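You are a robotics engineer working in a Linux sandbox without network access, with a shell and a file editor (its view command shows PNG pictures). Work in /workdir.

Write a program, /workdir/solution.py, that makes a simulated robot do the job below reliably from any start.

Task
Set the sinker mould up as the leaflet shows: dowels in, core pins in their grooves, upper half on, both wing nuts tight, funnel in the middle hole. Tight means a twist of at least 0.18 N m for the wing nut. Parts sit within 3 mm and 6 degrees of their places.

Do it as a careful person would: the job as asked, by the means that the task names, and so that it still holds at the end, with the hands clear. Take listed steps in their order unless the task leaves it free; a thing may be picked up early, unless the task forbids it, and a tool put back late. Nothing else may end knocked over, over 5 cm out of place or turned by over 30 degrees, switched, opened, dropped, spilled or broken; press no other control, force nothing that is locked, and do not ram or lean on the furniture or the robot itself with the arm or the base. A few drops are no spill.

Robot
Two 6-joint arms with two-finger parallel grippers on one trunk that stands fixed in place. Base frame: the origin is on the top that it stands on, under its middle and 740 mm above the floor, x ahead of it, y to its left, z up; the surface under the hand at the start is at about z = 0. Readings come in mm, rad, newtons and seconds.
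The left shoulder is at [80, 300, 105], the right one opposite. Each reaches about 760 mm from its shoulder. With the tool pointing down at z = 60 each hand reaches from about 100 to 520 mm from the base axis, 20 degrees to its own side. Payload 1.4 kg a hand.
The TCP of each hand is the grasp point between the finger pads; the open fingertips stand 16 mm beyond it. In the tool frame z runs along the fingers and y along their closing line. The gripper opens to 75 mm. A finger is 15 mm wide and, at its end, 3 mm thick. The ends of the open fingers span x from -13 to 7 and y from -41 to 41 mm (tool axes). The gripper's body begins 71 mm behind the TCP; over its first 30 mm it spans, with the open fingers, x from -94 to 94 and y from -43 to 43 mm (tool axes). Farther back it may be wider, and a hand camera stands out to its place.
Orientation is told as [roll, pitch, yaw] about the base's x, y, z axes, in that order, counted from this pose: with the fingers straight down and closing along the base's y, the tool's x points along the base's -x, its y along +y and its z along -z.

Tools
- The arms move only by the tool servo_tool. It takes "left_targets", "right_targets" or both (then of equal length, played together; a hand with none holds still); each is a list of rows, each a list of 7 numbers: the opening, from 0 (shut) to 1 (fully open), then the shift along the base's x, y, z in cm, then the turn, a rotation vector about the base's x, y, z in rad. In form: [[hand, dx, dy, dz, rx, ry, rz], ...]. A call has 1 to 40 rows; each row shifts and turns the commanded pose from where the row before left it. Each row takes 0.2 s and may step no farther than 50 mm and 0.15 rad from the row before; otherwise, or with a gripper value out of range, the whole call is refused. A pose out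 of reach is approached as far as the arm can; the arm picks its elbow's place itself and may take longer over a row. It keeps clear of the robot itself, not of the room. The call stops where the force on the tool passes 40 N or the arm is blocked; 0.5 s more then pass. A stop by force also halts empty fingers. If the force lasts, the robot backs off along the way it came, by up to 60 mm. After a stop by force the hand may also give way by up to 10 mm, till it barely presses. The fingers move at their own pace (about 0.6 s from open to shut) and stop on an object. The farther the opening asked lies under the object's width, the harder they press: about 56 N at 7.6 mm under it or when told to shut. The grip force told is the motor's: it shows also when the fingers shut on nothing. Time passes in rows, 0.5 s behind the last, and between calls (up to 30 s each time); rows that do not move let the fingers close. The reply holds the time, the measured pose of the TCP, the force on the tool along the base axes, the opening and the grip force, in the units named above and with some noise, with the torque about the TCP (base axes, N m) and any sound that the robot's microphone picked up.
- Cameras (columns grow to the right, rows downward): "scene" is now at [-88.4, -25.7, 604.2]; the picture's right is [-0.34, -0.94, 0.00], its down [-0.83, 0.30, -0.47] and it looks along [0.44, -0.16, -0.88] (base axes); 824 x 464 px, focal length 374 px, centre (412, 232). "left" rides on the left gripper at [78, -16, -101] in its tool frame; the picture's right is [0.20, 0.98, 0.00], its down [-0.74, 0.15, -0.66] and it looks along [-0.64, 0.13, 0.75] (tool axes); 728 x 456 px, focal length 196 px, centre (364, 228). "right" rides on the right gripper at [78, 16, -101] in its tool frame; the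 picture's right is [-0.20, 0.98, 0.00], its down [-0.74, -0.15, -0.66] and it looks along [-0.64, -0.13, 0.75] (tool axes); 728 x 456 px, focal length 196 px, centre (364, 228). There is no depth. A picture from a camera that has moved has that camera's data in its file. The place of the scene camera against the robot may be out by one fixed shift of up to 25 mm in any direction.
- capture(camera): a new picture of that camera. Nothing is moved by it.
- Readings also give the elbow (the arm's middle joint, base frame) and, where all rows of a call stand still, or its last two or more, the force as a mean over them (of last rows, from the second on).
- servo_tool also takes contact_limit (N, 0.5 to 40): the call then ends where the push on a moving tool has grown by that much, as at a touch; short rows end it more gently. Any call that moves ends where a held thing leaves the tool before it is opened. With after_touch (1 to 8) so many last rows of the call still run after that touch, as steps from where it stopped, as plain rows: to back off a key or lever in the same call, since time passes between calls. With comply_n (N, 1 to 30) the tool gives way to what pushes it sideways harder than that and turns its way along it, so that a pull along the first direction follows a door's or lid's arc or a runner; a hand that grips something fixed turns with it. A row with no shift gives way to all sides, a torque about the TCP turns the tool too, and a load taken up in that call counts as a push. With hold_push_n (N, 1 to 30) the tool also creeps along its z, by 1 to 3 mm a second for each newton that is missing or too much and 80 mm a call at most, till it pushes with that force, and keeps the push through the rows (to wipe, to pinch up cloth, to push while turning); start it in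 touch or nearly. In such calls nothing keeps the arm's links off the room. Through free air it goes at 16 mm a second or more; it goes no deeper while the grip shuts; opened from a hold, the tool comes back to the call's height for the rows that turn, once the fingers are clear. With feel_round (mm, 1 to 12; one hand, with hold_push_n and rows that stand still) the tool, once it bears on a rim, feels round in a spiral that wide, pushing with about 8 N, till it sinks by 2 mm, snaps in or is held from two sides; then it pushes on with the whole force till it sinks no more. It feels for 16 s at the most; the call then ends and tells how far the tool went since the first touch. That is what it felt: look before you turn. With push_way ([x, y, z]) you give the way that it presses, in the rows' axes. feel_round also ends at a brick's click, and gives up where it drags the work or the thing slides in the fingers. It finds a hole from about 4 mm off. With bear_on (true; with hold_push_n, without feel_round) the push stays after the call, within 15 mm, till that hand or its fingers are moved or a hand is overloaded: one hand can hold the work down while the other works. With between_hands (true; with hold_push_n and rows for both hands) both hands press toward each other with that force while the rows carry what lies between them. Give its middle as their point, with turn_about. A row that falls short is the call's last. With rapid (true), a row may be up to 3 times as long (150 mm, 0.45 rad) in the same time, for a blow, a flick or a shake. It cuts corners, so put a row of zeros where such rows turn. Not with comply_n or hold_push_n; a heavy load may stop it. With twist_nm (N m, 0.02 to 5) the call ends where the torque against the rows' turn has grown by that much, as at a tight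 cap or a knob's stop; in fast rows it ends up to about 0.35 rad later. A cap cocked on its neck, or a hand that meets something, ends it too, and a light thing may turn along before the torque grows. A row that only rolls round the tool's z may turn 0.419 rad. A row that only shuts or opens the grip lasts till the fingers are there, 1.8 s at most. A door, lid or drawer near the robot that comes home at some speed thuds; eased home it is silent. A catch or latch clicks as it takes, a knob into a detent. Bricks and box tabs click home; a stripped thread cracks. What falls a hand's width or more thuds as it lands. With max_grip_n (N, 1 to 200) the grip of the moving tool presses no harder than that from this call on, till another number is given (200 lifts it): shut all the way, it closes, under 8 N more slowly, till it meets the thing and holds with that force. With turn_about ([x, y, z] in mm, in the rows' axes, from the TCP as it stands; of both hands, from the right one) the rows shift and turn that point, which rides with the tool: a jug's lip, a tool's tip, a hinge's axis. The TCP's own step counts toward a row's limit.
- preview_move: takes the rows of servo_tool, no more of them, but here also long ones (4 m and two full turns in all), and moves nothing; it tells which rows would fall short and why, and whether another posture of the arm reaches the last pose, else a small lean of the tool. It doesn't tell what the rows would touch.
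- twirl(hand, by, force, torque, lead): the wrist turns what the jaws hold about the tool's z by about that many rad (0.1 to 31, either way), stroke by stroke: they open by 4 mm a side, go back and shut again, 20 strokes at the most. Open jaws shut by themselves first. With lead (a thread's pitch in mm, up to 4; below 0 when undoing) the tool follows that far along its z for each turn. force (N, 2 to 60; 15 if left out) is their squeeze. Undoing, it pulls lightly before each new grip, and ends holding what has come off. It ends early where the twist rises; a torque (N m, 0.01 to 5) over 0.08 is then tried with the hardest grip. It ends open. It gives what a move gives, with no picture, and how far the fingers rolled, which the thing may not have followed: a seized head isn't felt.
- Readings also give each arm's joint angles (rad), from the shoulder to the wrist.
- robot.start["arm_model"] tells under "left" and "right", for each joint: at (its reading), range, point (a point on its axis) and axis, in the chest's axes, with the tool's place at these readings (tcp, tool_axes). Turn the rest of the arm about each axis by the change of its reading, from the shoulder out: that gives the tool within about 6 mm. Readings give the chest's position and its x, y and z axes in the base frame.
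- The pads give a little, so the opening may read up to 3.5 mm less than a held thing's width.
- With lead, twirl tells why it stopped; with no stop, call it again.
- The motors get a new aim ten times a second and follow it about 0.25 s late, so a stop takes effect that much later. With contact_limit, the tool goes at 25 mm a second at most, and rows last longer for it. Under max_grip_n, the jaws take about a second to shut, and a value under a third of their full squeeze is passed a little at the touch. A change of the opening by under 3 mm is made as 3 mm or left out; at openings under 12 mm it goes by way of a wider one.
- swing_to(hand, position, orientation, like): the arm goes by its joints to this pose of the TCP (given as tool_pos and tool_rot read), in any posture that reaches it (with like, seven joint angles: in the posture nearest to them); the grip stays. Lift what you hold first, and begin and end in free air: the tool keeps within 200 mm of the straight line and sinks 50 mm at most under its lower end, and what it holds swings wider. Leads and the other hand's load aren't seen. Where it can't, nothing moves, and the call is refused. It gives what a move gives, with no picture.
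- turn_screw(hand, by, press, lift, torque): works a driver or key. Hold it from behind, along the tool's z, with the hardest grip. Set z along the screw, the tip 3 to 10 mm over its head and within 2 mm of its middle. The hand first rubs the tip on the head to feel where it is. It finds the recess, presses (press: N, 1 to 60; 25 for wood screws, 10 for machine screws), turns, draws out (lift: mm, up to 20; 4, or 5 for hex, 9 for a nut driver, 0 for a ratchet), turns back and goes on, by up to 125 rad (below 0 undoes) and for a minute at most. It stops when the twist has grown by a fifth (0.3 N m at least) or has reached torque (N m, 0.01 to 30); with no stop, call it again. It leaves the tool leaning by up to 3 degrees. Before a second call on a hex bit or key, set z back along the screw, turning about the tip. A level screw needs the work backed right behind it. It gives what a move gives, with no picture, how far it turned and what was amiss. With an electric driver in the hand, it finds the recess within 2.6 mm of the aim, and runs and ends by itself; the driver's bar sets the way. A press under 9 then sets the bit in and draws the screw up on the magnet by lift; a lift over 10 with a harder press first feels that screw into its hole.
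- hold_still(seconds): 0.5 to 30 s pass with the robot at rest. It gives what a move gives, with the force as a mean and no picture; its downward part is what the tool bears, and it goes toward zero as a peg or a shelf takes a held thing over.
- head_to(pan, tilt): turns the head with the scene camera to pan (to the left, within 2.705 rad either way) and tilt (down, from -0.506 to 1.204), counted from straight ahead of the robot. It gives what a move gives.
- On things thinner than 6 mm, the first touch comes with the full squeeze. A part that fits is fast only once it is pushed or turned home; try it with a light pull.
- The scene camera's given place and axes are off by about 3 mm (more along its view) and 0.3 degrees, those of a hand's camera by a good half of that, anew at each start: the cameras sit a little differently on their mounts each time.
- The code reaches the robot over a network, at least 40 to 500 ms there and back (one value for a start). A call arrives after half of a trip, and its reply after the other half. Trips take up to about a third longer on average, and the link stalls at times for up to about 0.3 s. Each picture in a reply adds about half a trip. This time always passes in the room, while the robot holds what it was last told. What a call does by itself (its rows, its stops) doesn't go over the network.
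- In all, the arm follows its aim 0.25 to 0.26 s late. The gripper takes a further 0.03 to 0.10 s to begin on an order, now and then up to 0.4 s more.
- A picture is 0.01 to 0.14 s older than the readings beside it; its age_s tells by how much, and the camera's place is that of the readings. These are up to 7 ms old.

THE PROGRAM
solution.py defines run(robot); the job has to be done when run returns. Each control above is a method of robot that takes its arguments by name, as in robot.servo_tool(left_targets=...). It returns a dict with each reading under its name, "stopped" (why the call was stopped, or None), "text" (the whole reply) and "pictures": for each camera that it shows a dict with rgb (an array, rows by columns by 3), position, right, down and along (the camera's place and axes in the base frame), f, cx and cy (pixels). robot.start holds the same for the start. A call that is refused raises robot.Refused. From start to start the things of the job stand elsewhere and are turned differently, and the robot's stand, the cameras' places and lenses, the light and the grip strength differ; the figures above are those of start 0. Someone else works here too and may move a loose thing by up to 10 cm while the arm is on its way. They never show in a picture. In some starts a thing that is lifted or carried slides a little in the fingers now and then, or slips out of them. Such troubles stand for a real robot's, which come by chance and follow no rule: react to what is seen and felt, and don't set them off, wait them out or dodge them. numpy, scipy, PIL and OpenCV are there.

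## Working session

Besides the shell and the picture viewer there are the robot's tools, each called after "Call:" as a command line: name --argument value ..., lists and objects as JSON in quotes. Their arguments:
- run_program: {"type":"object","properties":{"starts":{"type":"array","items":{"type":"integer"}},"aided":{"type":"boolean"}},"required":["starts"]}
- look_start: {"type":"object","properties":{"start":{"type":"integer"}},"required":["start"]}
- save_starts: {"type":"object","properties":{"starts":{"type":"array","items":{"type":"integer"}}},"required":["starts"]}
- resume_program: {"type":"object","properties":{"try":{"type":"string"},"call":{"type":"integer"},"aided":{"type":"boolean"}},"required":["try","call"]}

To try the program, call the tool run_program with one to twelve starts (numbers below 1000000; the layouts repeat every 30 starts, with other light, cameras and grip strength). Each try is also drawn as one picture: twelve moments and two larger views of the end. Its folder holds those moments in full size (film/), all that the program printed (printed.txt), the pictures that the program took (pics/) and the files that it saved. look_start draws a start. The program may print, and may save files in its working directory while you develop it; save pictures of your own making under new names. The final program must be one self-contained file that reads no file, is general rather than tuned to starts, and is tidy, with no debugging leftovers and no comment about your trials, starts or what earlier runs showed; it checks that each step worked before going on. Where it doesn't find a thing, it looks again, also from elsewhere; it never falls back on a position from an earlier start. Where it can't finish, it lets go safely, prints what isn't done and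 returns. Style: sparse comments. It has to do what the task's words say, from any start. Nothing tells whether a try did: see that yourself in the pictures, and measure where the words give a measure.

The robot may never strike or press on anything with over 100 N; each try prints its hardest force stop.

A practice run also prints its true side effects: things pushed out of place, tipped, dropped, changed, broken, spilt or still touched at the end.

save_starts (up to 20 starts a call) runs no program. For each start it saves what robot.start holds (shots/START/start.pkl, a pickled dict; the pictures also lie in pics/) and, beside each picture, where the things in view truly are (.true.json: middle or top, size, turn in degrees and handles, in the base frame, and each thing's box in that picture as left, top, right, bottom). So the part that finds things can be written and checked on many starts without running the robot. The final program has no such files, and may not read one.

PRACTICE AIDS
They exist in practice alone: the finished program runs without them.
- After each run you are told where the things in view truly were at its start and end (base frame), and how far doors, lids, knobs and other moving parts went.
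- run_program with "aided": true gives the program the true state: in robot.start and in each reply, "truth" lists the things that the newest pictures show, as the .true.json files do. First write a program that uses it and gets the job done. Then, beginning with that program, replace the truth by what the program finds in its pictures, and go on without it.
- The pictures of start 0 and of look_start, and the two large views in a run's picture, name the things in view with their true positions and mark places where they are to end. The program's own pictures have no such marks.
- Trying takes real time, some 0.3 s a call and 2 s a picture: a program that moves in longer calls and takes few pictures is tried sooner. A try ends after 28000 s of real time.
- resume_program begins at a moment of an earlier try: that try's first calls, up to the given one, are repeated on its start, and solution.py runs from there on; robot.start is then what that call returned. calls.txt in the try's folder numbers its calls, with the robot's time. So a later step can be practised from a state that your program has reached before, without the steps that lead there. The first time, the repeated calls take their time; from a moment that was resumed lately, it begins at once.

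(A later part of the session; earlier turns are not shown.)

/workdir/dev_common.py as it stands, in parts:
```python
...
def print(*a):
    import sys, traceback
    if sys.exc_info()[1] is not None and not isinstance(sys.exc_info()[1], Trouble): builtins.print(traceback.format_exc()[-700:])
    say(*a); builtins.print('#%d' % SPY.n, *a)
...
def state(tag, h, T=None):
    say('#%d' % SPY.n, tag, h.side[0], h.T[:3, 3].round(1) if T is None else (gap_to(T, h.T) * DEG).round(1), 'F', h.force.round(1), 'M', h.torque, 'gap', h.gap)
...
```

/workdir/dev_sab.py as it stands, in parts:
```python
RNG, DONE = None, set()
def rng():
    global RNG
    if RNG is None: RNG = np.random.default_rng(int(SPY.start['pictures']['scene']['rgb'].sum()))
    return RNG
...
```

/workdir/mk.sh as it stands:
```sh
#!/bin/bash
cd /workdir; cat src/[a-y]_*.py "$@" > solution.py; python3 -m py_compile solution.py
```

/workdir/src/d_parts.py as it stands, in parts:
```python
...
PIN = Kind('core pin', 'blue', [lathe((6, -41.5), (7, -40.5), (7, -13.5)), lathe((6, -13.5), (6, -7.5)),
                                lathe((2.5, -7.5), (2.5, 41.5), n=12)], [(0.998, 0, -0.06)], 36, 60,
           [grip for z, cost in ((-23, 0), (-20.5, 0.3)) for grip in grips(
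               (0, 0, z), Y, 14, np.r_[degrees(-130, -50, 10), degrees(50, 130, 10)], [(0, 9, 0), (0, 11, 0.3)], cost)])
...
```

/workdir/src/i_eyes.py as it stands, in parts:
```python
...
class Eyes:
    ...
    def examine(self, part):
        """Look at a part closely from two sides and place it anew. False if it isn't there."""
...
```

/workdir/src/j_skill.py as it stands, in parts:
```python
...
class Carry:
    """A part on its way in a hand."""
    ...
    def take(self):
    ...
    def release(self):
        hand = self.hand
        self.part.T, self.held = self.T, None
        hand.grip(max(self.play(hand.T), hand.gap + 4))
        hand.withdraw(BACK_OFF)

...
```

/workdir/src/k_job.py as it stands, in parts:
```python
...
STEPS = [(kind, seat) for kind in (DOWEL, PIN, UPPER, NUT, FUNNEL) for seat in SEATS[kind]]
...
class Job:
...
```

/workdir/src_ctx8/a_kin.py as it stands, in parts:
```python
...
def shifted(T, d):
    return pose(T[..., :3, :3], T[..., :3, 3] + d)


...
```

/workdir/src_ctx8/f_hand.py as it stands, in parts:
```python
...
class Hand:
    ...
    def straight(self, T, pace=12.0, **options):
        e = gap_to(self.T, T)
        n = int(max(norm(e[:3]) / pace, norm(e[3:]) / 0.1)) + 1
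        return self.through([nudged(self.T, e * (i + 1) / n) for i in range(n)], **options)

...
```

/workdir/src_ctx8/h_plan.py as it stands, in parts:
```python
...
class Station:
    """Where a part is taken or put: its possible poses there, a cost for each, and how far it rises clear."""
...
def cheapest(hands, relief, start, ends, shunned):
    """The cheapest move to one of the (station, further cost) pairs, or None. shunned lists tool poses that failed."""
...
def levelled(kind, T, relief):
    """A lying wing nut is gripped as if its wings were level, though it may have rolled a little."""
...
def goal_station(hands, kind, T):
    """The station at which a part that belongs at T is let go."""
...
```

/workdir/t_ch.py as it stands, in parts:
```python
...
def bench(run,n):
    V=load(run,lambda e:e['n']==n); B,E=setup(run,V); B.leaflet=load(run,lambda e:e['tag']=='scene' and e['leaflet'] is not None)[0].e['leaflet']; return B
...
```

Call:
run_program --starts '[140,128,131,134,146,149,137]' --aided true

```text
start 140: the program ran to its end; ended at 1762 s after 1112 calls; force stops 0; side effects: none; picture: runs/036_start140/film.png
truly, at the start (base frame, mm): core pin middle [267.0, 310.0, 28.0], turned -90.0 degrees; core pin middle [267.0, 260.0, 28.0], turned -90.0 degrees; core pin middle [382.0, 310.0, 28.0], turned -90.0 degrees; core pin middle [382.0, 260.0, 28.0], turned -90.0 degrees; steel dowel middle [330.0, -216.0, 14.0], turned -179.0 degrees; steel dowel middle [385.0, -203.0, 14.0], turned -140.0 degrees; upper mould half middle [405.0, 100.0, 30.0], turned -90.0 degrees; pouring funnel middle [450.0, -47.0, 33.0], turned 135.0 degrees; wing nut middle [175.0, -107.0, 8.0], turned -139.0 degrees; wing nut middle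 [266.0, -183.0, 8.0], turned -165.0 degrees; casting board middle [340.0, 100.0, 14.0], turned -90.0 degrees; sinker mould middle [266.0, 100.0, 49.0], turned -90.0 degrees; mould leaflet middle [626.0, 4.0, 133.0], turned -92.0 degrees
truly, at the end (base frame, mm): core pin middle [259.0, 117.0, 52.0], turned -90.0 degrees; core pin middle [258.0, 51.0, 52.0], turned -90.0 degrees; core pin middle [258.0, 150.0, 52.0], turned -89.0 degrees; core pin middle [259.0, 84.0, 52.0], turned -90.0 degrees; steel dowel middle [264.0, 168.0, 54.0], turned 61.0 degrees; upper mould half middle [279.0, 101.0, 61.0], turned -90.0 degrees; pouring funnel middle [279.0, 101.0, 78.0], turned 179.0 degrees; wing nut middle [280.0, 15.0, 81.0], turned 105.0 degrees; wing nut middle [280.0, 185.0, 81.0], turned 134.0 degrees; sinker mould middle [266.0, 100.0, 49.0], turned -90.0 degrees
#389 Setback: the hand does not get to the wing nut.
#630 Setback: the fingers closed to 0 mm on the wing nut.
#658 Setback: the fingers closed to 0 mm on the wing nut.
#684 Setback: the fingers closed to 0 mm on the wing nut.
#739 Setback: the hand does not get to the wing nut.
#1017 Setback: the fingers closed to 9 mm on the funnel.
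#1112 The mould is set up.

start 128: the program ran to its end; ended at 1679 s after 858 calls; force stops 0; side effects: none; picture: runs/036_start128/film.png
truly, at the start (base frame, mm): core pin middle [267.0, 210.0, 28.0], turned -90.0 degrees; core pin middle [267.0, 160.0, 28.0], turned -90.0 degrees; core pin middle [382.0, 210.0, 28.0], turned -90.0 degrees; core pin middle [382.0, 160.0, 28.0], turned -90.0 degrees; steel dowel middle [370.0, -241.0, 28.0], turned 0.0 degrees; steel dowel middle [352.0, -278.0, 14.0], turned 126.0 degrees; upper mould half middle [405.0, 0.0, 30.0], turned -90.0 degrees; pouring funnel middle [450.0, -214.0, 33.0], turned 178.0 degrees; wing nut middle [333.0, -218.0, 22.0], turned -106.0 degrees; wing nut middle [316.0, -293.0, 8.0], turned 93.0 degrees; casting board middle [340.0, 0.0, 14.0], turned -90.0 degrees; mould leaflet middle [607.0, 41.0, 133.0], turned -91.0 degrees; sinker mould middle [266.0, 0.0, 49.0], turned -90.0 degrees
truly, at the end (base frame, mm): core pin middle [259.0, 17.0, 52.0], turned -90.0 degrees; core pin middle [258.0, -49.0, 52.0], turned -90.0 degrees; core pin middle [259.0, 50.0, 52.0], turned -90.0 degrees; core pin middle [259.0, -16.0, 52.0], turned -91.0 degrees; steel dowel middle [264.0, 68.0, 54.0], turned 109.0 degrees; upper mould half middle [280.0, 0.0, 61.0], turned -90.0 degrees; pouring funnel middle [280.0, 0.0, 78.0], turned 140.0 degrees; wing nut middle [280.0, -85.0, 81.0], turned 21.0 degrees; wing nut middle [280.0, 85.0, 81.0], turned -66.0 degrees
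#286 Setback: the upper half slipped out of the fingers.
#341 Setback: the fingers closed to 0 mm on the wing nut.
#357 Setback: the fingers closed to 22 mm on the wing nut.
#858 The mould is set up.

start 131: the program ran to its end; ended at 1441 s after 819 calls; force stops 0; side effects: none; picture: runs/036_start131/film.png
truly, at the start (base frame, mm): core pin middle [267.0, 210.0, 28.0], turned -90.0 degrees; core pin middle [267.0, 160.0, 28.0], turned -90.0 degrees; core pin middle [382.0, 210.0, 28.0], turned -90.0 degrees; core pin middle [382.0, 160.0, 28.0], turned -90.0 degrees; steel dowel middle [502.0, -104.0, 14.0], turned 44.0 degrees; steel dowel middle [339.0, -324.0, 14.0], turned -171.0 degrees; upper mould half middle [405.0, 0.0, 30.0], turned -90.0 degrees; pouring funnel middle [433.0, -141.0, 33.0], turned 126.0 degrees; wing nut middle [297.0, -306.0, 8.0], turned -109.0 degrees; wing nut middle [466.0, -244.0, 22.0], turned -18.0 degrees; casting board middle [340.0, 0.0, 14.0], turned -90.0 degrees; sinker mould middle [266.0, 0.0, 49.0], turned -90.0 degrees; mould leaflet middle [623.0, 4.0, 133.0], turned -90.0 degrees
truly, at the end (base frame, mm): core pin middle [259.0, 16.0, 52.0], turned -90.0 degrees; core pin middle [259.0, -49.0, 52.0], turned -91.0 degrees; core pin middle [259.0, 50.0, 52.0], turned -90.0 degrees; core pin middle [259.0, -17.0, 52.0], turned -90.0 degrees; steel dowel middle [264.0, 68.0, 54.0], turned -154.0 degrees; upper mould half middle [280.0, -1.0, 61.0], turned -90.0 degrees; pouring funnel middle [280.0, 0.0, 78.0], turned 88.0 degrees; wing nut middle [280.0, -85.0, 81.0], turned 28.0 degrees; wing nut middle [280.0, 85.0, 81.0], turned -60.0 degrees
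#819 The mould is set up.

start 134: the program ran to its end; ended at 1306 s after 865 calls; force stops 0; side effects: none; picture: runs/036_start134/film.png
truly, at the start (base frame, mm): core pin middle [267.0, 210.0, 28.0], turned -90.0 degrees; core pin middle [267.0, 160.0, 28.0], turned -90.0 degrees; core pin middle [382.0, 210.0, 28.0], turned -90.0 degrees; core pin middle [382.0, 160.0, 28.0], turned -90.0 degrees; steel dowel middle [429.0, -292.0, 14.0], turned 120.0 degrees; steel dowel middle [364.0, -213.0, 28.0], turned 123.0 degrees; upper mould half middle [405.0, 0.0, 30.0], turned -90.0 degrees; pouring funnel middle [355.0, -302.0, 19.0], turned 64.0 degrees; wing nut middle [465.0, 43.0, 22.0], turned 53.0 degrees; wing nut middle [251.0, -260.0, 22.0], turned 91.0 degrees; casting board middle [340.0, 0.0, 14.0], turned -90.0 degrees; sinker mould middle [266.0, 0.0, 49.0], turned -90.0 degrees; mould leaflet middle [613.0, 24.0, 133.0], turned -91.0 degrees
truly, at the end (base frame, mm): core pin middle [259.0, 16.0, 52.0], turned -90.0 degrees; core pin middle [258.0, -49.0, 52.0], turned -90.0 degrees; core pin middle [259.0, 49.0, 52.0], turned -90.0 degrees; core pin middle [259.0, -17.0, 52.0], turned -90.0 degrees; steel dowel middle [264.0, 68.0, 54.0], turned 131.0 degrees; upper mould half middle [279.0, -1.0, 61.0], turned -90.0 degrees; pouring funnel middle [280.0, 0.0, 78.0], turned -11.0 degrees; wing nut middle [280.0, 85.0, 81.0], turned -64.0 degrees; wing nut middle [280.0, -85.0, 81.0], turned 26.0 degrees
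#360 Setback: the right hand was stopped: stopped in row 4 (right hand): the held thing left the tool; the commanded pose is now the measured one.
#569 Setback: the fingers closed to 12 mm on the wing nut.
#865 The mould is set up.

start 146: the program ran to its end; ended at 1271 s after 755 calls; force stops 0; side effects: none; picture: runs/036_start146/film.png
truly, at the start (base frame, mm): core pin middle [267.0, 310.0, 28.0], turned -90.0 degrees; core pin middle [267.0, 260.0, 28.0], turned -90.0 degrees; core pin middle [382.0, 310.0, 28.0], turned -90.0 degrees; core pin middle [382.0, 260.0, 28.0], turned -90.0 degrees; steel dowel middle [413.0, -148.0, 28.0], turned -156.0 degrees; steel dowel middle [464.0, -144.0, 28.0], turned -3.0 degrees; upper mould half middle [405.0, 100.0, 30.0], turned -90.0 degrees; pouring funnel middle [201.0, -81.0, 33.0], turned -74.0 degrees; wing nut middle [193.0, -145.0, 22.0], turned 20.0 degrees; wing nut middle [358.0, -204.0, 8.0], turned 90.0 degrees; casting board middle [340.0, 100.0, 14.0], turned -90.0 degrees; sinker mould middle [266.0, 100.0, 49.0], turned -90.0 degrees; mould leaflet middle [618.0, 57.0, 133.0], turned -93.0 degrees
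truly, at the end (base frame, mm): core pin middle [259.0, 117.0, 52.0], turned -91.0 degrees; core pin middle [259.0, 50.0, 52.0], turned -90.0 degrees; core pin middle [258.0, 149.0, 52.0], turned -90.0 degrees; core pin middle [259.0, 83.0, 52.0], turned -90.0 degrees; steel dowel middle [296.0, 32.0, 54.0], turned -155.0 degrees; steel dowel middle [264.0, 168.0, 54.0], turned -133.0 degrees; upper mould half middle [279.0, 100.0, 61.0], turned -90.0 degrees; pouring funnel middle [280.0, 101.0, 78.0], turned -44.0 degrees; wing nut middle [280.0, 15.0, 81.0], turned -71.0 degrees; wing nut middle [280.0, 185.0, 81.0], turned 137.0 degrees; sinker mould middle [266.0, 100.0, 49.0], turned -90.0 degrees
#755 The mould is set up.

start 149: the program ran to its end; ended at 1415 s after 917 calls; force stops 0; side effects: none; picture: runs/036_start149/film.png
truly, at the start (base frame, mm): core pin middle [267.0, 210.0, 28.0], turned -90.0 degrees; core pin middle [267.0, 160.0, 28.0], turned -90.0 degrees; core pin middle [382.0, 210.0, 28.0], turned -90.0 degrees; core pin middle [382.0, 160.0, 28.0], turned -90.0 degrees; steel dowel middle [482.0, 31.0, 28.0], turned 82.0 degrees; steel dowel middle [462.0, -159.0, 28.0], turned 100.0 degrees; upper mould half middle [405.0, 0.0, 30.0], turned -90.0 degrees; pouring funnel middle [349.0, -187.0, 33.0], turned 16.0 degrees; wing nut middle [333.0, -294.0, 8.0], turned 54.0 degrees; wing nut middle [450.0, -255.0, 22.0], turned 135.0 degrees; casting board middle [340.0, 0.0, 14.0], turned -90.0 degrees; sinker mould middle [266.0, 0.0, 49.0], turned -90.0 degrees; mould leaflet middle [613.0, 11.0, 133.0], turned -92.0 degrees
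truly, at the end (base frame, mm): core pin middle [259.0, 16.0, 52.0], turned -90.0 degrees; core pin middle [259.0, -49.0, 52.0], turned -90.0 degrees; core pin middle [259.0, 49.0, 52.0], turned -90.0 degrees; core pin middle [259.0, -17.0, 52.0], turned -90.0 degrees; steel dowel middle [264.0, 68.0, 54.0], turned 93.0 degrees; upper mould half middle [280.0, -1.0, 61.0], turned -90.0 degrees; pouring funnel middle [280.0, -1.0, 78.0], turned 41.0 degrees; wing nut middle [280.0, -85.0, 81.0], turned -157.0 degrees; wing nut middle [280.0, 85.0, 81.0], turned 116.0 degrees
#917 The mould is set up.

start 137: the program ran to its end; ended at 1537 s after 879 calls; force stops 0; side effects: none; picture: runs/036_start137/film.png
truly, at the start (base frame, mm): core pin middle [267.0, 260.0, 28.0], turned -90.0 degrees; core pin middle [267.0, 210.0, 28.0], turned -90.0 degrees; core pin middle [382.0, 260.0, 28.0], turned -90.0 degrees; core pin middle [382.0, 210.0, 28.0], turned -90.0 degrees; steel dowel middle [469.0, -22.0, 28.0], turned -25.0 degrees; steel dowel middle [171.0, -135.0, 14.0], turned 131.0 degrees; upper mould half middle [405.0, 50.0, 30.0], turned -90.0 degrees; pouring funnel middle [266.0, -249.0, 14.0], turned 5.0 degrees; wing nut middle [461.0, -84.0, 22.0], turned 104.0 degrees; wing nut middle [187.0, -229.0, 8.0], turned 33.0 degrees; casting board middle [340.0, 50.0, 14.0], turned -90.0 degrees; sinker mould middle [266.0, 50.0, 49.0], turned -90.0 degrees; mould leaflet middle [614.0, 22.0, 133.0], turned -88.0 degrees
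truly, at the end (base frame, mm): core pin middle [259.0, 67.0, 52.0], turned -90.0 degrees; core pin middle [258.0, 1.0, 52.0], turned -90.0 degrees; core pin middle [258.0, 100.0, 52.0], turned -90.0 degrees; core pin middle [259.0, 34.0, 52.0], turned -90.0 degrees; steel dowel middle [264.0, 118.0, 54.0], turned 0.0 degrees; steel dowel middle [296.0, -17.0, 54.0], turned -177.0 degrees; upper mould half middle [279.0, 51.0, 61.0], turned -90.0 degrees; pouring funnel middle [280.0, 50.0, 78.0], turned -120.0 degrees; wing nut middle [280.0, -35.0, 81.0], turned -151.0 degrees; wing nut middle [280.0, 135.0, 81.0], turned 119.0 degrees
#574 Setback: the hand does not get to the wing nut.
#590 Setback: the hand does not get to the wing nut.
#879 The mould is set up.
```

```bash
cd /workdir; for r in runs/036_start*; do echo $r; grep -E "^twists" $r/notes.txt | cut -c1-200 | awk 'length>0' | tail -n 8 | grep -E "0\.(2[5-9]|[3-9])" ; done; grep -E "^hold|stroke end|opened" runs/036_start140/notes.txt | cut -c1-130 | head -50
```

```text
runs/036_start128
twists [0.07 0.04 0.06 0.05 0.08 0.08 0.06 0.06 0.06 0.07 0.02 0.01 0.07 0.09 0.   0.05] 37.8 [1.91 1.68 0.28]
twists [0.06 0.07 0.07 0.09 0.02 0.1  0.07 0.01 0.07 0.05 0.05 0.06 0.06 0.03 0.07 0.04] 37.8 [2.17 0.98 0.17]
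twists [0.25 0.29 0.38] 38.2 [-0.65 -2.36 -0.45]
twists [0.05 0.05 0.03 0.07 0.05 0.07 0.06 0.01 0.06 0.07 0.08 0.06 0.03 0.02 0.07 0.04] 37.8 [ 1.22 -2.14  0.87]
twists [ 0.01  0.04 -0.01  0.02  0.05  0.01  0.02  0.05  0.04  0.01  0.04  0.06  0.05  0.01  0.05  0.14] 37.8 [ 0.45 -0.92  0.61]
twists [0.21 0.29 0.37] 38.2 [-2.6   0.45 -0.16]
runs/036_start131
twists [ 0.03  0.08  0.03  0.04  0.01  0.02  0.02  0.05  0.06  0.06 -0.01  0.03 -0.01  0.08  0.03  0.1 ] 38.0 [2.31 2.7  0.37]
twists [0.25 0.33] 38.0 [ 1.19 -0.15 -0.19]
twists [0.05 0.06 0.08 0.06 0.05 0.05 0.06 0.08 0.07 0.04 0.06 0.07 0.11 0.08 0.04 0.24] 38.0 [ 2.42 -2.    0.5 ]
twists [0.21 0.32 0.45] 38.0 [-1.79 -0.01  0.16]
runs/036_start134
twists [0.06 0.06 0.05 0.05 0.02 0.04 0.07 0.05 0.06 0.05 0.08 0.02 0.05 0.04 0.08 0.12] 38.0 [4.58 3.51 0.87]
twists [0.25 0.27 0.35 0.47] 38.0 [-0.08 -1.99 -0.2 ]
twists [0.04 0.07 0.02 0.05 0.05 0.01 0.05 0.09 0.04 0.04 0.06 0.07 0.06 0.02 0.08 0.08] 38.0 [ 2.51 -3.15  0.42]
twists [0.04 0.03 0.09 0.03 0.05 0.04 0.06 0.07 0.06 0.05 0.04 0.05 0.03 0.03 0.03 0.07] 38.0 [ 3.   -2.96  0.89]
twists [0.22 0.34 0.36] 38.0 [-0.77 -1.55 -0.28]
runs/036_start137
twists [0.06 0.07 0.08 0.05 0.04 0.04 0.04 0.08 0.07 0.09 0.07 0.06 0.09 0.04 0.04 0.06] 38.1 [1.14 1.14 0.49]
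twists [ 0.    0.06 -0.01  0.05  0.    0.03  0.03  0.01  0.01  0.07  0.05  0.03  0.01  0.08  0.04  0.02] 38.1 [2.95 2.43 0.45]
twists [0.22 0.34 0.31 0.43] 38.1 [-2.79 -5.1  -0.25]
twists [0.05 0.07 0.05 0.07 0.04 0.06 0.06 0.02 0.05 0.03 0.08 0.04 0.04 0.01 0.01 0.03] 38.1 [ 0.98 -1.56  1.88]
twists [ 0.04  0.07  0.08  0.08 -0.01  0.07  0.02  0.07  0.03  0.08  0.09  0.04  0.06  0.05  0.09  0.01] 38.1 [ 1.55 -1.13  0.67]
twists [0.23 0.3  0.34] 38.1 [-2.51  0.8   0.18]
runs/036_start140
twists [ 0.02  0.02  0.05  0.12  0.    0.05  0.02  0.02  0.02  0.04 -0.01  0.04  0.05  0.03  0.05  0.01] 37.8 [ 0.96 -0.82  1.65]
twists [0.05 0.04 0.06 0.02 0.05 0.05 0.03 0.05 0.04 0.04 0.03 0.   0.01 0.08 0.02 0.03] 37.8 [ 1.98 -1.46  0.9 ]
twists [0.04 0.03 0.08 0.06 0.05 0.04 0.02 0.07 0.04 0.1  0.02 0.05 0.08 0.04 0.   0.17] 37.8 [ 2.45 -2.07  0.74]
twists [0.21 0.38 0.4 ] 37.8 [-2.03 -0.13  0.07]
runs/036_start146
twists [0.03 0.05 0.04 0.08 0.07 0.01 0.03 0.06 0.07 0.07 0.   0.08 0.06 0.04 0.02 0.06] 38.2 [ 0.82 -1.86  0.6 ]
twists [0.19 0.25 0.31 0.36] 38.2 [-3.47  1.95 -0.29]
twists [0.06 0.07 0.03 0.07 0.07 0.04 0.02 0.02 0.   0.06 0.02 0.05 0.05 0.03 0.01 0.06] 38.2 [-0.13 -0.48  0.1 ]
twists [0.23 0.3  0.36] 38.2 [-2.35 -0.44 -0.09]
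runs/036_start149
twists [0.05 0.01 0.02 0.05 0.06 0.03 0.09 0.09 0.01 0.07 0.05 0.08 0.06 0.05 0.04 0.01] 38.1 [1.41 1.06 0.4 ]
twists [0.2  0.27 0.29 0.43] 38.1 [-2.28 -4.26  0.  ]
twists [0.03 0.03 0.06 0.07 0.06 0.08 0.1  0.04 0.03 0.06 0.03 0.06 0.09 0.03 0.07 0.01] 38.1 [ 0.77 -0.26  0.72]
twists [0.05 0.05 0.05 0.05 0.07 0.06 0.08 0.1  0.08 0.04 0.03 0.04 0.04 0.07 0.05 0.02] 38.1 [ 0.84 -2.57  0.71]
twists [0.03 0.06 0.06 0.05 0.07 0.06 0.07 0.05 0.05 0.06 0.01 0.08 0.06 0.01 0.06 0.12] 38.1 [ 2.95 -2.71  0.46]
twists [0.25 0.31 0.4 ] 38.1 [-2.4   0.95  0.13]
hold [1.  1.7 0.4]
#477 stroke end l [ 0.7 -0.3 -0.6  0.5  1.2  0. ] F [ 2.2 -4.   0.9] M [0.41 0.33 0.06] gap 37.8
#478 opened l [1.4 1.  0.2 0.8 0.9 0. ] F [ 0.3 -0.5 -0.7] M [0.01 0.02 0.01] gap 62.0
hold [ 0.4 -1.3  0.8]
#483 stroke end l [1.5 0.7 0.  1.1 1.1 0. ] F [-0.2 -1.5 -1.4] M [-0.53 -0.45  0.13] gap 37.8
#484 opened l [ 1.5 -0.4  0.1  1.1  1.   0. ] F [ 0.6 -1.3  0.2] M [0.01 0.02 0.04] gap 62.0
hold [ 0.2  0.3 -0.8]
#489 stroke end l [ 0.6 -0.7 -0.8  0.7  0.8  0. ] F [ 3.2 -6.2  2.9] M [0.07 0.21 0.06] gap 37.8
#490 opened l [ 0.9 -0.3  0.1  0.8  0.8  0. ] F [ 0.6 -1.1  0.1] M [ 0.01  0.03 -0.02] gap 62.0
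hold [-0.8 -0.8  0.6]
#495 stroke end l [-0.4 -0.6 -0.4  0.5  0.5  0. ] F [ 1.  -1.4 -0.1] M [ 0.03 -0.02  0.06] gap 37.8
#496 opened l [-0.3 -0.1  0.3  0.3  0.4  0. ] F [ 1.  -1.7  0.4] M [-0.03  0.01  0.02] gap 62.0
hold [ 0.1 -1.1  2.1]
#501 stroke end l [1.8 0.6 1.1 0.8 0.7 0. ] F [-2.   1.3  0.1] M [-0.04 -0.11  0.09] gap 37.8
#502 opened l [0.9 0.1 2.  0.6 0.6 0. ] F [ 1.2 -2.   0.8] M [0.05 0.04 0.  ] gap 62.0
hold [-0.3  0.9  0.4]
#507 stroke end l [ 0.3  0.1 -0.5  0.6  1.1  0. ] F [ 0.8 -0.4 -0.6] M [-0.12 -0.1   0.01] gap 37.8
#508 opened l [0.7 0.7 0.1 0.5 0.7 0. ] F [ 1.  -2.   0.8] M [ 0.   -0.02  0.05] gap 62.0
hold [ 0.1 -0.7 -0.4]
#513 stroke end l [ 0.4 -0.3 -1.2  0.5  0.8  0. ] F [ 2.6 -4.6  1.5] M [0.27 0.18 0.1 ] gap 37.8
#514 opened l [ 0.2  0.2 -0.8  0.7  0.7  0. ] F [ 0.1  0.7 -0.9] M [ 0.01  0.01 -0.01] gap 62.0
hold [-1.   0.5  0.2]
#519 stroke end l [ 0.8 -0.3  0.   0.3  0.4  0. ] F [ 2.6 -3.4  1.4] M [0.39 0.32 0.05] gap 37.8
#520 opened l [0.4 1.1 0.5 0.6 0.5 0. ] F [-0.6  0.8 -0.7] M [ 0.   -0.02 -0.02] gap 62.0
hold [-1.1  0.4  0.4]
#525 stroke end l [ 1.4  0.   0.6  0.7  0.2 -0. ] F [ 1.9 -4.   0.4] M [0.12 0.06 0.08] gap 38.2
#526 opened l [ 1.6  0.1  1.1  0.7  0.2 -0. ] F [ 1.2 -1.8  0.8] M [0.03 0.01 0.02] gap 62.0
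hold [-0.6 -0.4  1.8]
#546 stroke end l [1.3 0.2 0.7 0.3 0.4 0. ] F [ 1.8 -2.4  1. ] M [0.02 0.03 0.03] gap 38.2
#547 opened l [0.9 0.8 1.6 0.5 0.6 0. ] F [-0.1  0.2 -0.2] M [-0.03 -0.05  0.08] gap 62.0
hold [-1.  1. -0.]
#567 stroke end l [ 0.7 -0.1 -0.2  0.   0.4  0. ] F [ 1.2 -2.9  0.6] M [-0.09  0.03  0.2 ] gap 38.2
#568 opened l [0.2 1.  0.4 0.1 0.4 0. ] F [ 0.7 -1.8  0. ] M [0.02 0.02 0.04] gap 62.0
hold [-0.9  1.4  0.9]
#576 stroke end l [-0.5  0.2  1.1 -0.5  0.8 -0. ] F [-2.7  1.7  0.1] M [0.24 0.15 0.47] gap 37.8
#577 opened l [-1.5  1.5  1.4 -0.4  0.7 -0. ] F [-1.4  1.6 -1.1] M [-0.02  0.01  0.07] gap 62.0
hold [ 0.3 -0.4  1.8]
#843 stroke end l [ 0.5 -0.2  0.5  0.2  0.1 -0. ] F [ 1.6 -1.8  2.1] M [0.03 0.1  0.07] gap 37.8
#844 opened l [ 0.6 -0.3  1.1  0.2  0.1 -0. ] F [ 0.9 -0.8  0.9] M [ 0.03 -0.01  0.02] gap 62.0
hold [-1.4  0.8  0.7]
#849 stroke end l [ 0.7  0.3  0.   0.2  0.2 -0. ] F [ 3.5 -4.8  2.3] M [0.34 0.42 0.07] gap 38.2
#850 opened l [ 0.1  0.5  0.6  0.3  0.3 -0. ] F [ 1.2  0.2 -0.1] M [-0.03  0.01  0.02] gap 62.0
hold [-2.3  0.6  0.4]
#855 stroke end l [-0.4 -1.4 -0.3 -0.6  0.6  0. ] F [ 4.2 -4.4  1.6] M [0.27 0.58 0.11] gap 37.8
#856 opened l [-0.4 -1.1  0.3 -0.5  0.5  0. ] F [ 2.2 -1.3  0.8] M [-0.02  0.03  0.  ] gap 62.0
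hold [-0.3  0.4  1.8]
#861 stroke end l [-0.6 -1.9  0.5 -0.4  0.8  0. ] F [ 1.5 -3.2  1.4] M [0.25 0.36 0.07] gap 37.8
#862 opened l [-0.4 -1.8  1.  -0.3  0.8  0. ] F [ 0.3 -0.6  0. ] M [-0.07  0.05  0.  ] gap 62.0
hold [-2.7  0.9 -0.1]
#867 stroke end l [-0.2 -0.1 -1.   0.1  0.1 -0. ] F [ 3.3 -3.4  1.4] M [0.21 0.37 0.07] gap 37.8
```

```bash
cd /workdir && . ./f.sh; cat f.sh; f 036_start140 370 400;  f 036_start140 600 760
```

```text
f () 
{ 
    awk -v a=$2 -v b=$3 '{ if (match($0,/#[0-9]+/)) n=substr($0,RSTART+1,RLENGTH-1)+0; if (n>=a && n<=b) print }' runs/$1/notes.txt | grep -v "JUMP\|twists" | sed 's/  */ /g; s/\[ /[/g; s/wing nut/nut/' | cut -c1-${4:-135}
}
#370 refresh nut 0.63 [84. 119.7 21.9] t84 | err [0. 0.7 -0.1] t90
#377 at grip 2.1 miss [0.5 2.1 -3. ] shift [0.1 -0.6 -0.2] roll 18
#383 at grip 2.4 miss [5.2 0.3 -9.4] shift [-1.4 0.5 -0.4] roll 18
#389 at grip 4.9 miss [-0.8 0.9 -6.5] shift [-1.7 0.3 -0.2] roll 18
Setback: the hand does not get to the nut.
#393 examine nut 0.84 [83.2 118.3 21.8] t90 | err [-0.8 -0.7 -0.2] t90
#395 examine nut 0.84 [84.1 118.9 21.8] t90 | err [0.1 -0.1 -0.2] t90
PLAN nut 11.7 left 39 84,124,31 y88 p-22 r0 -> 79,127,35 y-89 p47 r0 False
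#397 refresh nut 0.84 [84.6 119.2 21.8] t91 | err [0.6 0.2 -0.2] t90
#600 lifted nut 0.00 [-73.5 -283.4 19.8] t90 | err [-0.5 -0.4 0.8] t90 [-0.16 -0. 7.74]
#602 brought nut 0.00 [32.5 -240.2 39.7] t90 | err [-0.5 -0.2 0.7] t90
#607 laid r [-0.2 0.4 0.7 0.1 -0.2 0.2] F [-0.5 -0.4 0.3] M [0.03 0.02 0. ] gap 38.2
#608 laid nut 0.00 [30.2 -239.3 22.6] t90 | err [0.2 -0.3 0.6] t90
#612 examine nut 0.84 [29.5 -237.7 21.8] t90 | err [-0.5 0.3 -0.2] t90
#614 examine nut 0.81 [29.3 -237.5 21.7] t90 | err [-0.7 0.5 -0.3] t90
PLAN nut 12.4 right 39 21,-242,29 y29 p45 r0 -> -175,-189,24 y0 p-24 r0 False
#616 refresh nut 0.48 [29.6 -237.7 21.3] t89 | err [-0.4 0.3 -0.7] t90
#623 at grip 1.7 miss [-3.2 2.2 -1. ] shift [1. 0.1 0. ] roll 18
#629 at grip 2.1 miss [-2.1 -0. -1.5] shift [0.5 0.3 -0.1] roll 18
#630 shut 39 r [11.1 5.8 3.4 1.4 -2.7 -0.1] F [-1. -0.6 2.2] M [0.06 -0.07 -0.05] gap 0.0
Setback: the fingers closed to 0 mm on the nut.
#634 examine nut 0.84 [24.8 -239.7 21.8] t90 | err [-0.2 -0.7 -0.2] t90
#636 examine nut 0.82 [24.7 -239.4 21.7] t90 | err [-0.3 -0.4 -0.3] t90
PLAN nut 12.1 right 39 15,-240,29 y7 p45 r0 -> -175,-189,24 y0 p-24 r0 False
#638 refresh nut 0.38 [24.8 -239.4 21.6] t90 | err [-0.2 -0.4 -0.4] t90
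#645 at grip 1.4 miss [-4.7 4.7 0.9] shift [0.2 0.3 0.1] roll 17
#651 at grip 1.5 miss [-5.2 2.8 1.8] shift [0.2 0.4 0.2] roll 17
#657 at grip 1.9 miss [-5. 2.2 1.6] shift [0.2 0.4 0.2] roll 17
#658 shut 39 r [4.2 0.5 2.1 -0.1 -0.9 -0.2] F [0.2 0.1 1.3] M [0.03 -0.07 0. ] gap 0.0
Setback: the fingers closed to 0 mm on the nut.
#662 examine nut 0.82 [10.9 -236. 21.8] t90 | err [-0.1 0. -0.2] t90
#664 examine nut 0.83 [10.9 -236.1 21.8] t91 | err [-0.1 -0.1 -0.2] t90
PLAN nut 20.7 left 26.0 0,-237,40 y-30 p29 r0 -> 71,126,41 y-75 p29 r0 False
#667 refresh nut 0.79 [11. -236. 21.1] t90 | err [-0. 0. -0.9] t90
#673 at grip 12.5 miss [-1.7 -2.4 -2.3] shift [0.5 0.1 -0.6] roll 17
#678 at grip 13.6 miss [-2.7 0. -3.1] shift [0.8 -0.3 -0.6] roll 17
#683 at grip 12.9 miss [-0.8 1.1 -3.1] shift [0.8 -0.3 -0.7] roll 17
#684 shut 26 l [0.1 -2.9 -0.2 -0.4 0.2 -0.1] F [-0.2 0.1 0.3] M [-0.02 -0.03 -0.01] gap 0.0
Setback: the fingers closed to 0 mm on the nut.
#689 examine nut 0.86 [26. -221. 21.8] t90 | err [1. -0. -0.2] t90
#691 examine nut 0.83 [25.8 -221.1 21.7] t90 | err [0.8 -0.1 -0.3] t90
PLAN nut 21.5 left 14.0 5,-233,33 y0 p29 r0 -> 57,126,34 y-47 p29 r0 False
#694 refresh nut 0.70 [25.9 -221.3 20.7] t90 | err [0.9 -0.3 -1.3] t90
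#700 at grip 3.0 miss [1.6 0.2 -0.2] shift [0. 0.3 -0.6] roll 17
#701 shut 14 l [2.3 -1. -0.1 0.1 -0.1 0.3] F [-0.5 0.8 0.3] M [-0.04 -0.01 -0.02] gap 10.5
#704 lifted nut 0.00 [25.5 -221.9 38.1] t90 | err [0.5 -0.9 -0.9] t90 [-11.63 12.13 19.11]
#706 brought nut 0.00 [79.2 120.4 38.6] t90 | err [-0.8 -0.6 -1.4] t90
#711 laid l [-0.4 0.6 0.8 -0.1 -0.2 0. ] F [-0.1 -0.1 0.7] M [0.03 0.01 -0.01] gap 10.5
#712 laid nut 0.00 [79.7 120.4 23.6] t91 | err [-0.3 -0.6 -1.4] t90
#716 examine nut 0.87 [80.4 120.1 21.8] t90 | err [0.4 -0.9 -0.2] t90
#718 examine nut 0.82 [79.4 120.9 21.9] t91 | err [-0.6 -0.1 -0.1] t90
PLAN nut 11.1 left 39 74,128,29 y-57 p45 r0 -> 80,115,38 y-89 p-24 r0 False
#720 refresh nut 0.33 [79.5 121. 22.1] t91 | err [-0.5 -0. 0.1] t90
#727 at grip 1.1 miss [-3.1 4.7 -0.1] shift [0.1 0.1 -0.2] roll 17
#733 at grip 2.5 miss [-5. 5. 1.2] shift [0.9 0.8 -0.1] roll 17
#739 at grip 3.6 miss [-4.3 4.6 -0.1] shift [1.3 1. -0.1] roll 17
Setback: the hand does not get to the nut.
#743 examine nut 0.86 [83.8 120.1 21.8] t90 | err [0.8 -1.9 -0.2] t90
#745 examine nut 0.81 [83.4 120.9 21.8] t92 | err [0.4 -1.1 -0.2] t90
PLAN nut 11.9 left 39 79,128,30 y-60 p22 r0 -> -60,37,94 y90 p-47 r0 False
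#747 refresh nut 0.83 [83. 120.9 21.2] t91 | err [0. -1.1 -0.8] t90
#754 at grip 2.1 miss [0.6 0.1 -4.5] shift [-0.5 -1.2 -0.8] roll 18
#760 at grip 3.3 miss [-1.6 0.7 -4.3] shift [-0.8 -1.1 -0.6] roll 18
```

```bash
cd /workdir && . ./f.sh; f 036_start128 268 362; f 036_start134 345 375;  f 036_start140 1000 1040
```

```text
#269 examine core pin 0.77 [-79.8 51.4 48.8] t89 | err [1.2 2.4 -3.2] t90
#271 examine core pin 0.72 [-81.4 49.6 52.6] t90 | err [-0.4 0.6 0.6] t90
#273 examine upper half 1.02 [65.1 -0. 30. ] t0 | err [0.1 -0. 0. ] t0
#275 examine upper half 1.03 [65.1 -0. 30. ] t0 | err [0.1 -0. 0. ] t0
PLAN upper half 8.9 left 56 65,2,44 y-89 p14 r0 -> -60,2,74 y-89 p14 r0 True
#277 refresh upper half 0.97 [65.1 -0.1 30.1] t0 | err [0.1 -0.1 0.1] t0
#283 at grip 16.4 miss [-0.9 0.6 -1.7] shift [-0. -0. -0.] roll -0
#284 shut 56 l [-1.3 -0.1 -1. 0.1 0.2 0.1] F [-2.4 2.8 0.4] M [-0.31 0.04 -0.05] gap 55.8
 #286 servo_tool STOP stopped in row 4 (left hand): the held thing left the tool; the commanded pose is now the measured one []
Setback: the upper half slipped out of the fingers.
#290 examine upper half 1.02 [61.8 3. 30.4] t0 | err [-0.2 -0. 0.4] t0
#292 examine upper half 1.03 [61.8 3. 30.2] t0 | err [-0.2 0. 0.2] t0
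PLAN upper half 9.7 right 56 61,0,44 y89 p15 r0 -> -59,-2,74 y90 p14 r0 True
#295 refresh upper half 0.97 [61.8 3.1 30.2] t0 | err [-0.2 0.1 0.2] t0
#301 at grip 14.2 miss [0.6 0. 0.4] shift [-0. 0. -0.] roll -0
#302 shut 56 r [0.5 0.5 -0.3 0.1 -0.1 -0. ] F [-0.7 -1.6 0.9] M [0.24 0.08 0.04] gap 55.8
#305 lifted upper half 0.00 [57.6 -0.5 53.1] t2 | err [-0.4 0.5 0.1] t3 [0.9 -0. 14.05]
#307 brought upper half 0.00 [-62.8 1.6 109.5] t1 | err [-0.8 0.6 0.5] t1
#312 hover upper half 0.00 [-60.1 -0.2 95.5] t0 | err [-0.1 0.8 0.5] t0 [-0.1 -0.2 -0.5]
#313 sunk r [-1.1 -0.6 23. -0.1 0.1 0. ] F [1.2 1.8 -3.7] M [-0.07 0.02 -0.03] gap 55.8
#315 in upper half 0.00 [-60.4 -0.3 61.4] t1 | err [-0.4 0.7 -0.6] t1
#319 examine upper half 0.86 [-59.7 -0.7 61.8] t0 | err [0.3 0.3 0.8] t0
#321 examine upper half 0.90 [-59.8 -0.8 61.5] t0 | err [0.2 0.2 0.5] t0
#323 examine nut 0.86 [-6.6 -217.6 21.8] t90 | err [0.4 0.4 -0.2] t90
#325 examine nut 0.86 [-7.1 -217.8 21.7] t88 | err [-0.1 0.2 -0.3] t90
PLAN nut 14.7 right 39 -16,-215,29 y-15 p45 r0 -> 27,-236,38 y120 p-24 r0 False
#327 refresh nut 0.35 [-7.1 -217.7 21.3] t88 | err [-0.1 0.3 -0.7] t90
#334 at grip 1.4 miss [-1.2 1.5 -2.4] shift [0.4 0.5 -0.2] roll 15
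#340 at grip 2.6 miss [-3. 0.4 -0.7] shift [0.5 0.6 0.1] roll 15
 #341 servo_tool STOP stopped in row 1 (right hand): the held thing left the tool; the commanded pose is now the measured one []
#341 shut 39 r [10.6 -1.2 2.4 -0.1 -2.8 -1.1] F [-0.9 0.1 3.7] M [0. -0.02 -0.01] gap 0.0
Setback: the fingers closed to 0 mm on the nut.
#345 examine nut 0.87 [-14.7 -209.4 21.8] t90 | err [0.3 -0.4 -0.2] t90
#347 examine nut 0.83 [-14.5 -208.8 21.8] t90 | err [0.5 0.2 -0.2] t90
PLAN nut 15.1 right 39 -21,-201,31 y-47 p22 r0 -> 30,-245,39 y-89 p-47 r0 False
#349 refresh nut 0.85 [-14.7 -208.7 21.8] t90 | err [0.3 0.3 -0.2] t90
#356 at grip 1.5 miss [0.3 -0.6 -1.8] shift [-0.3 0.8 0.1] roll 13
 #357 servo_tool STOP stopped in row 2 (right hand): the held thing left the tool; the commanded pose is now the measured one []
#357 shut 39 r [3. 3.1 -1.9 1.1 -0.8 -0.2] F [-0.2 1. 3.8] M [0.07 0. 0.02] gap 21.8
Setback: the fingers closed to 22 mm on the nut.
#361 examine nut 0.82 [2.1 -210.3 21.8] t90 | err [-0.9 0.7 -0.2] t90
#346 examine nut 0.80 [27.6 -102. 21.8] t88 | err [-0.4 -1. -0.2] t90
PLAN nut 11.4 right 39 30,-107,31 y-60 p-22 r0 -> 30,-107,35 y90 p47 r0 False
#348 refresh nut 0.82 [27.7 -101.5 21.1] t89 | err [-0.3 -0.5 -0.9] t90
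#355 at grip 2.6 miss [-2. 0.8 -2.7] shift [0.1 -0.6 -0.3] roll -17
#356 shut 39 r [-0.1 -0.1 -0.6 0.2 -0.2 -0.1] F [1.8 -0.4 2.4] M [-0.1 0.05 0.03] gap 38.2
#359 lifted nut 0.00 [27.4 -101.6 30.1] t90 | err [0.4 -0.6 0.1] t90 [1.6 -0. 14.86]
 #360 servo_tool STOP stopped in row 4 (right hand): the held thing left the tool; the commanded pose is now the measured one []
Setback: the right hand was stopped: stopped in row 4 (right hand): the held thing left the tool; the commanded pose is now the measure
#364 examine nut 0.70 [21. -99.8 24.5] t0 | err [0. -0.8 -0.5] t0
#366 examine nut 0.70 [20.6 -99.3 24.6] t0 | err [-0.4 -0.3 -0.4] t0
PLAN nut 4.5 right 39 20,-99,35 y94 p0 r0 -> -60,-85,105 y135 p0 r0 True
#368 refresh nut 0.84 [20.7 -99.2 25.4] t0 | err [-0.3 -0.2 0.4] t0
#374 at grip 7.1 miss [-0.8 -0.2 0.8] shift [-0. -0.3 0.1] roll -0
#375 shut 39 r [-0.8 -0.5 -2.1 -0.2 0.3 0.1] F [0. 0. 0.2] M [0.02 0.01 -0.02] gap 38.2
#1002 stroke end l [-1. -0.7 0.3 -0.8 0.3 -0. ] F [-2. -0.1 0.1] M [0.1 0.13 0.4 ] gap 37.8
#1003 opened l [-1.5 -0.6 0.8 -0.5 -0.3 -0. ] F [-1.3 0.6 -0.7] M [-0.01 0.06 0.06] gap 62.0
#1006 examine nut 0.85 [-59.8 84.7 78.5] t0 | err [0.2 -0.3 -2.5] t0
#1008 examine nut 0.82 [-60.3 84. 80.3] t0 | err [-0.3 -1. -0.7] t0
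PLAN funnel 7.1 left 37.5 110,-146,53 y73 p-7 r0 -> -59,0,96 y45 p-7 r0 True
#1010 refresh funnel 0.89 [110.1 -147. 33.3] t0 | err [0.1 0. 0.3] t0
#1016 at grip 24.8 miss [1.9 -1.7 -2.4] shift [-0. 0. 0.] roll -0
#1017 shut 37 l [1.5 -2.1 3.5 -0.8 -0.3 0. ] F [-3. 2.2 0. ] M [-0.42 -0.45 0.02] gap 9.4
Setback: the fingers closed to 9 mm on the funnel.
#1021 examine funnel 0.76 [91.8 -141.6 28.2] t65 | err [-0.2 -0.6 -0.8] t66
#1023 examine funnel 0.81 [91.5 -141.5 28. ] t65 | err [-0.5 -0.5 -1. ] t66
PLAN funnel 12.1 left 37.5 78,-134,39 y-15 p18 r-13 -> 78,105,50 y-105 p-45 r0 False
#1025 refresh funnel 0.86 [91.7 -141.5 27.7] t65 | err [-0.3 -0.5 -1.3] t66
#1031 at grip 6.2 miss [-2.4 0.6 -3.2] shift [-0. 0. 0.] roll 65
#1036 at grip 6.3 miss [-0.5 -1.2 -2.7] shift [-0. 0. 0.] roll 65
#1037 shut 37 l [0.5 -0.5 -2.3 0.1 -0.3 0.1] F [0.1 0.4 0.4] M [-0.07 -0.05 -0.03] gap 37.1
#1040 lifted funnel 0.00 [88.7 -140.4 40.9] t64 | err [0.7 -0.4 -0.1] t65 [-8.82 0. 16.59]
```

```bash
cd /workdir && cat > dev_sab2.py <<'EOF'

DROP = {'dowel': 0.3, 'core pin': 0.15, 'upper half': 0.8, 'funnel': 0.3, 'wing nut': 0}
SLIDE = {'dowel': 0.0, 'core pin': 0.0, 'upper half': 0.0, 'funnel': 0.0, 'wing nut': 0.0}
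_review = Job.review
def review(self):
    if all(self.filled) and 'pull' not in DONE:
        DONE.add('pull')
        k = 2 + int(rng().integers(4)); part, seat = self.filled[k], STEPS[k][1]
        hands, relief = self.bench.hands, self.bench.relief([part])
        part.groove = seat
        self.eyes.examine(part)
        keep = part.T
        move = cheapest(hands, relief, Station(PIN, levelled(PIN, part.T, relief), 0), [(goal_station(hands, PIN, seat), 0)], [])
        c = Carry(self.eyes, part, move)
        c.take(); d = rng().uniform(5, 14)
        c.hand.straight(shifted(c.hand.T, -d * X), 1.5); state('pulled', c.hand)
        c.release(); part.T = keep; part.views = []
        print('SABOTAGE pull', k, round(d))
    return _review(self)
Job.review = review
EOF
./mk.sh dev_common.py dev_sab.py dev_sab2.py
```

```text
(no output)
```

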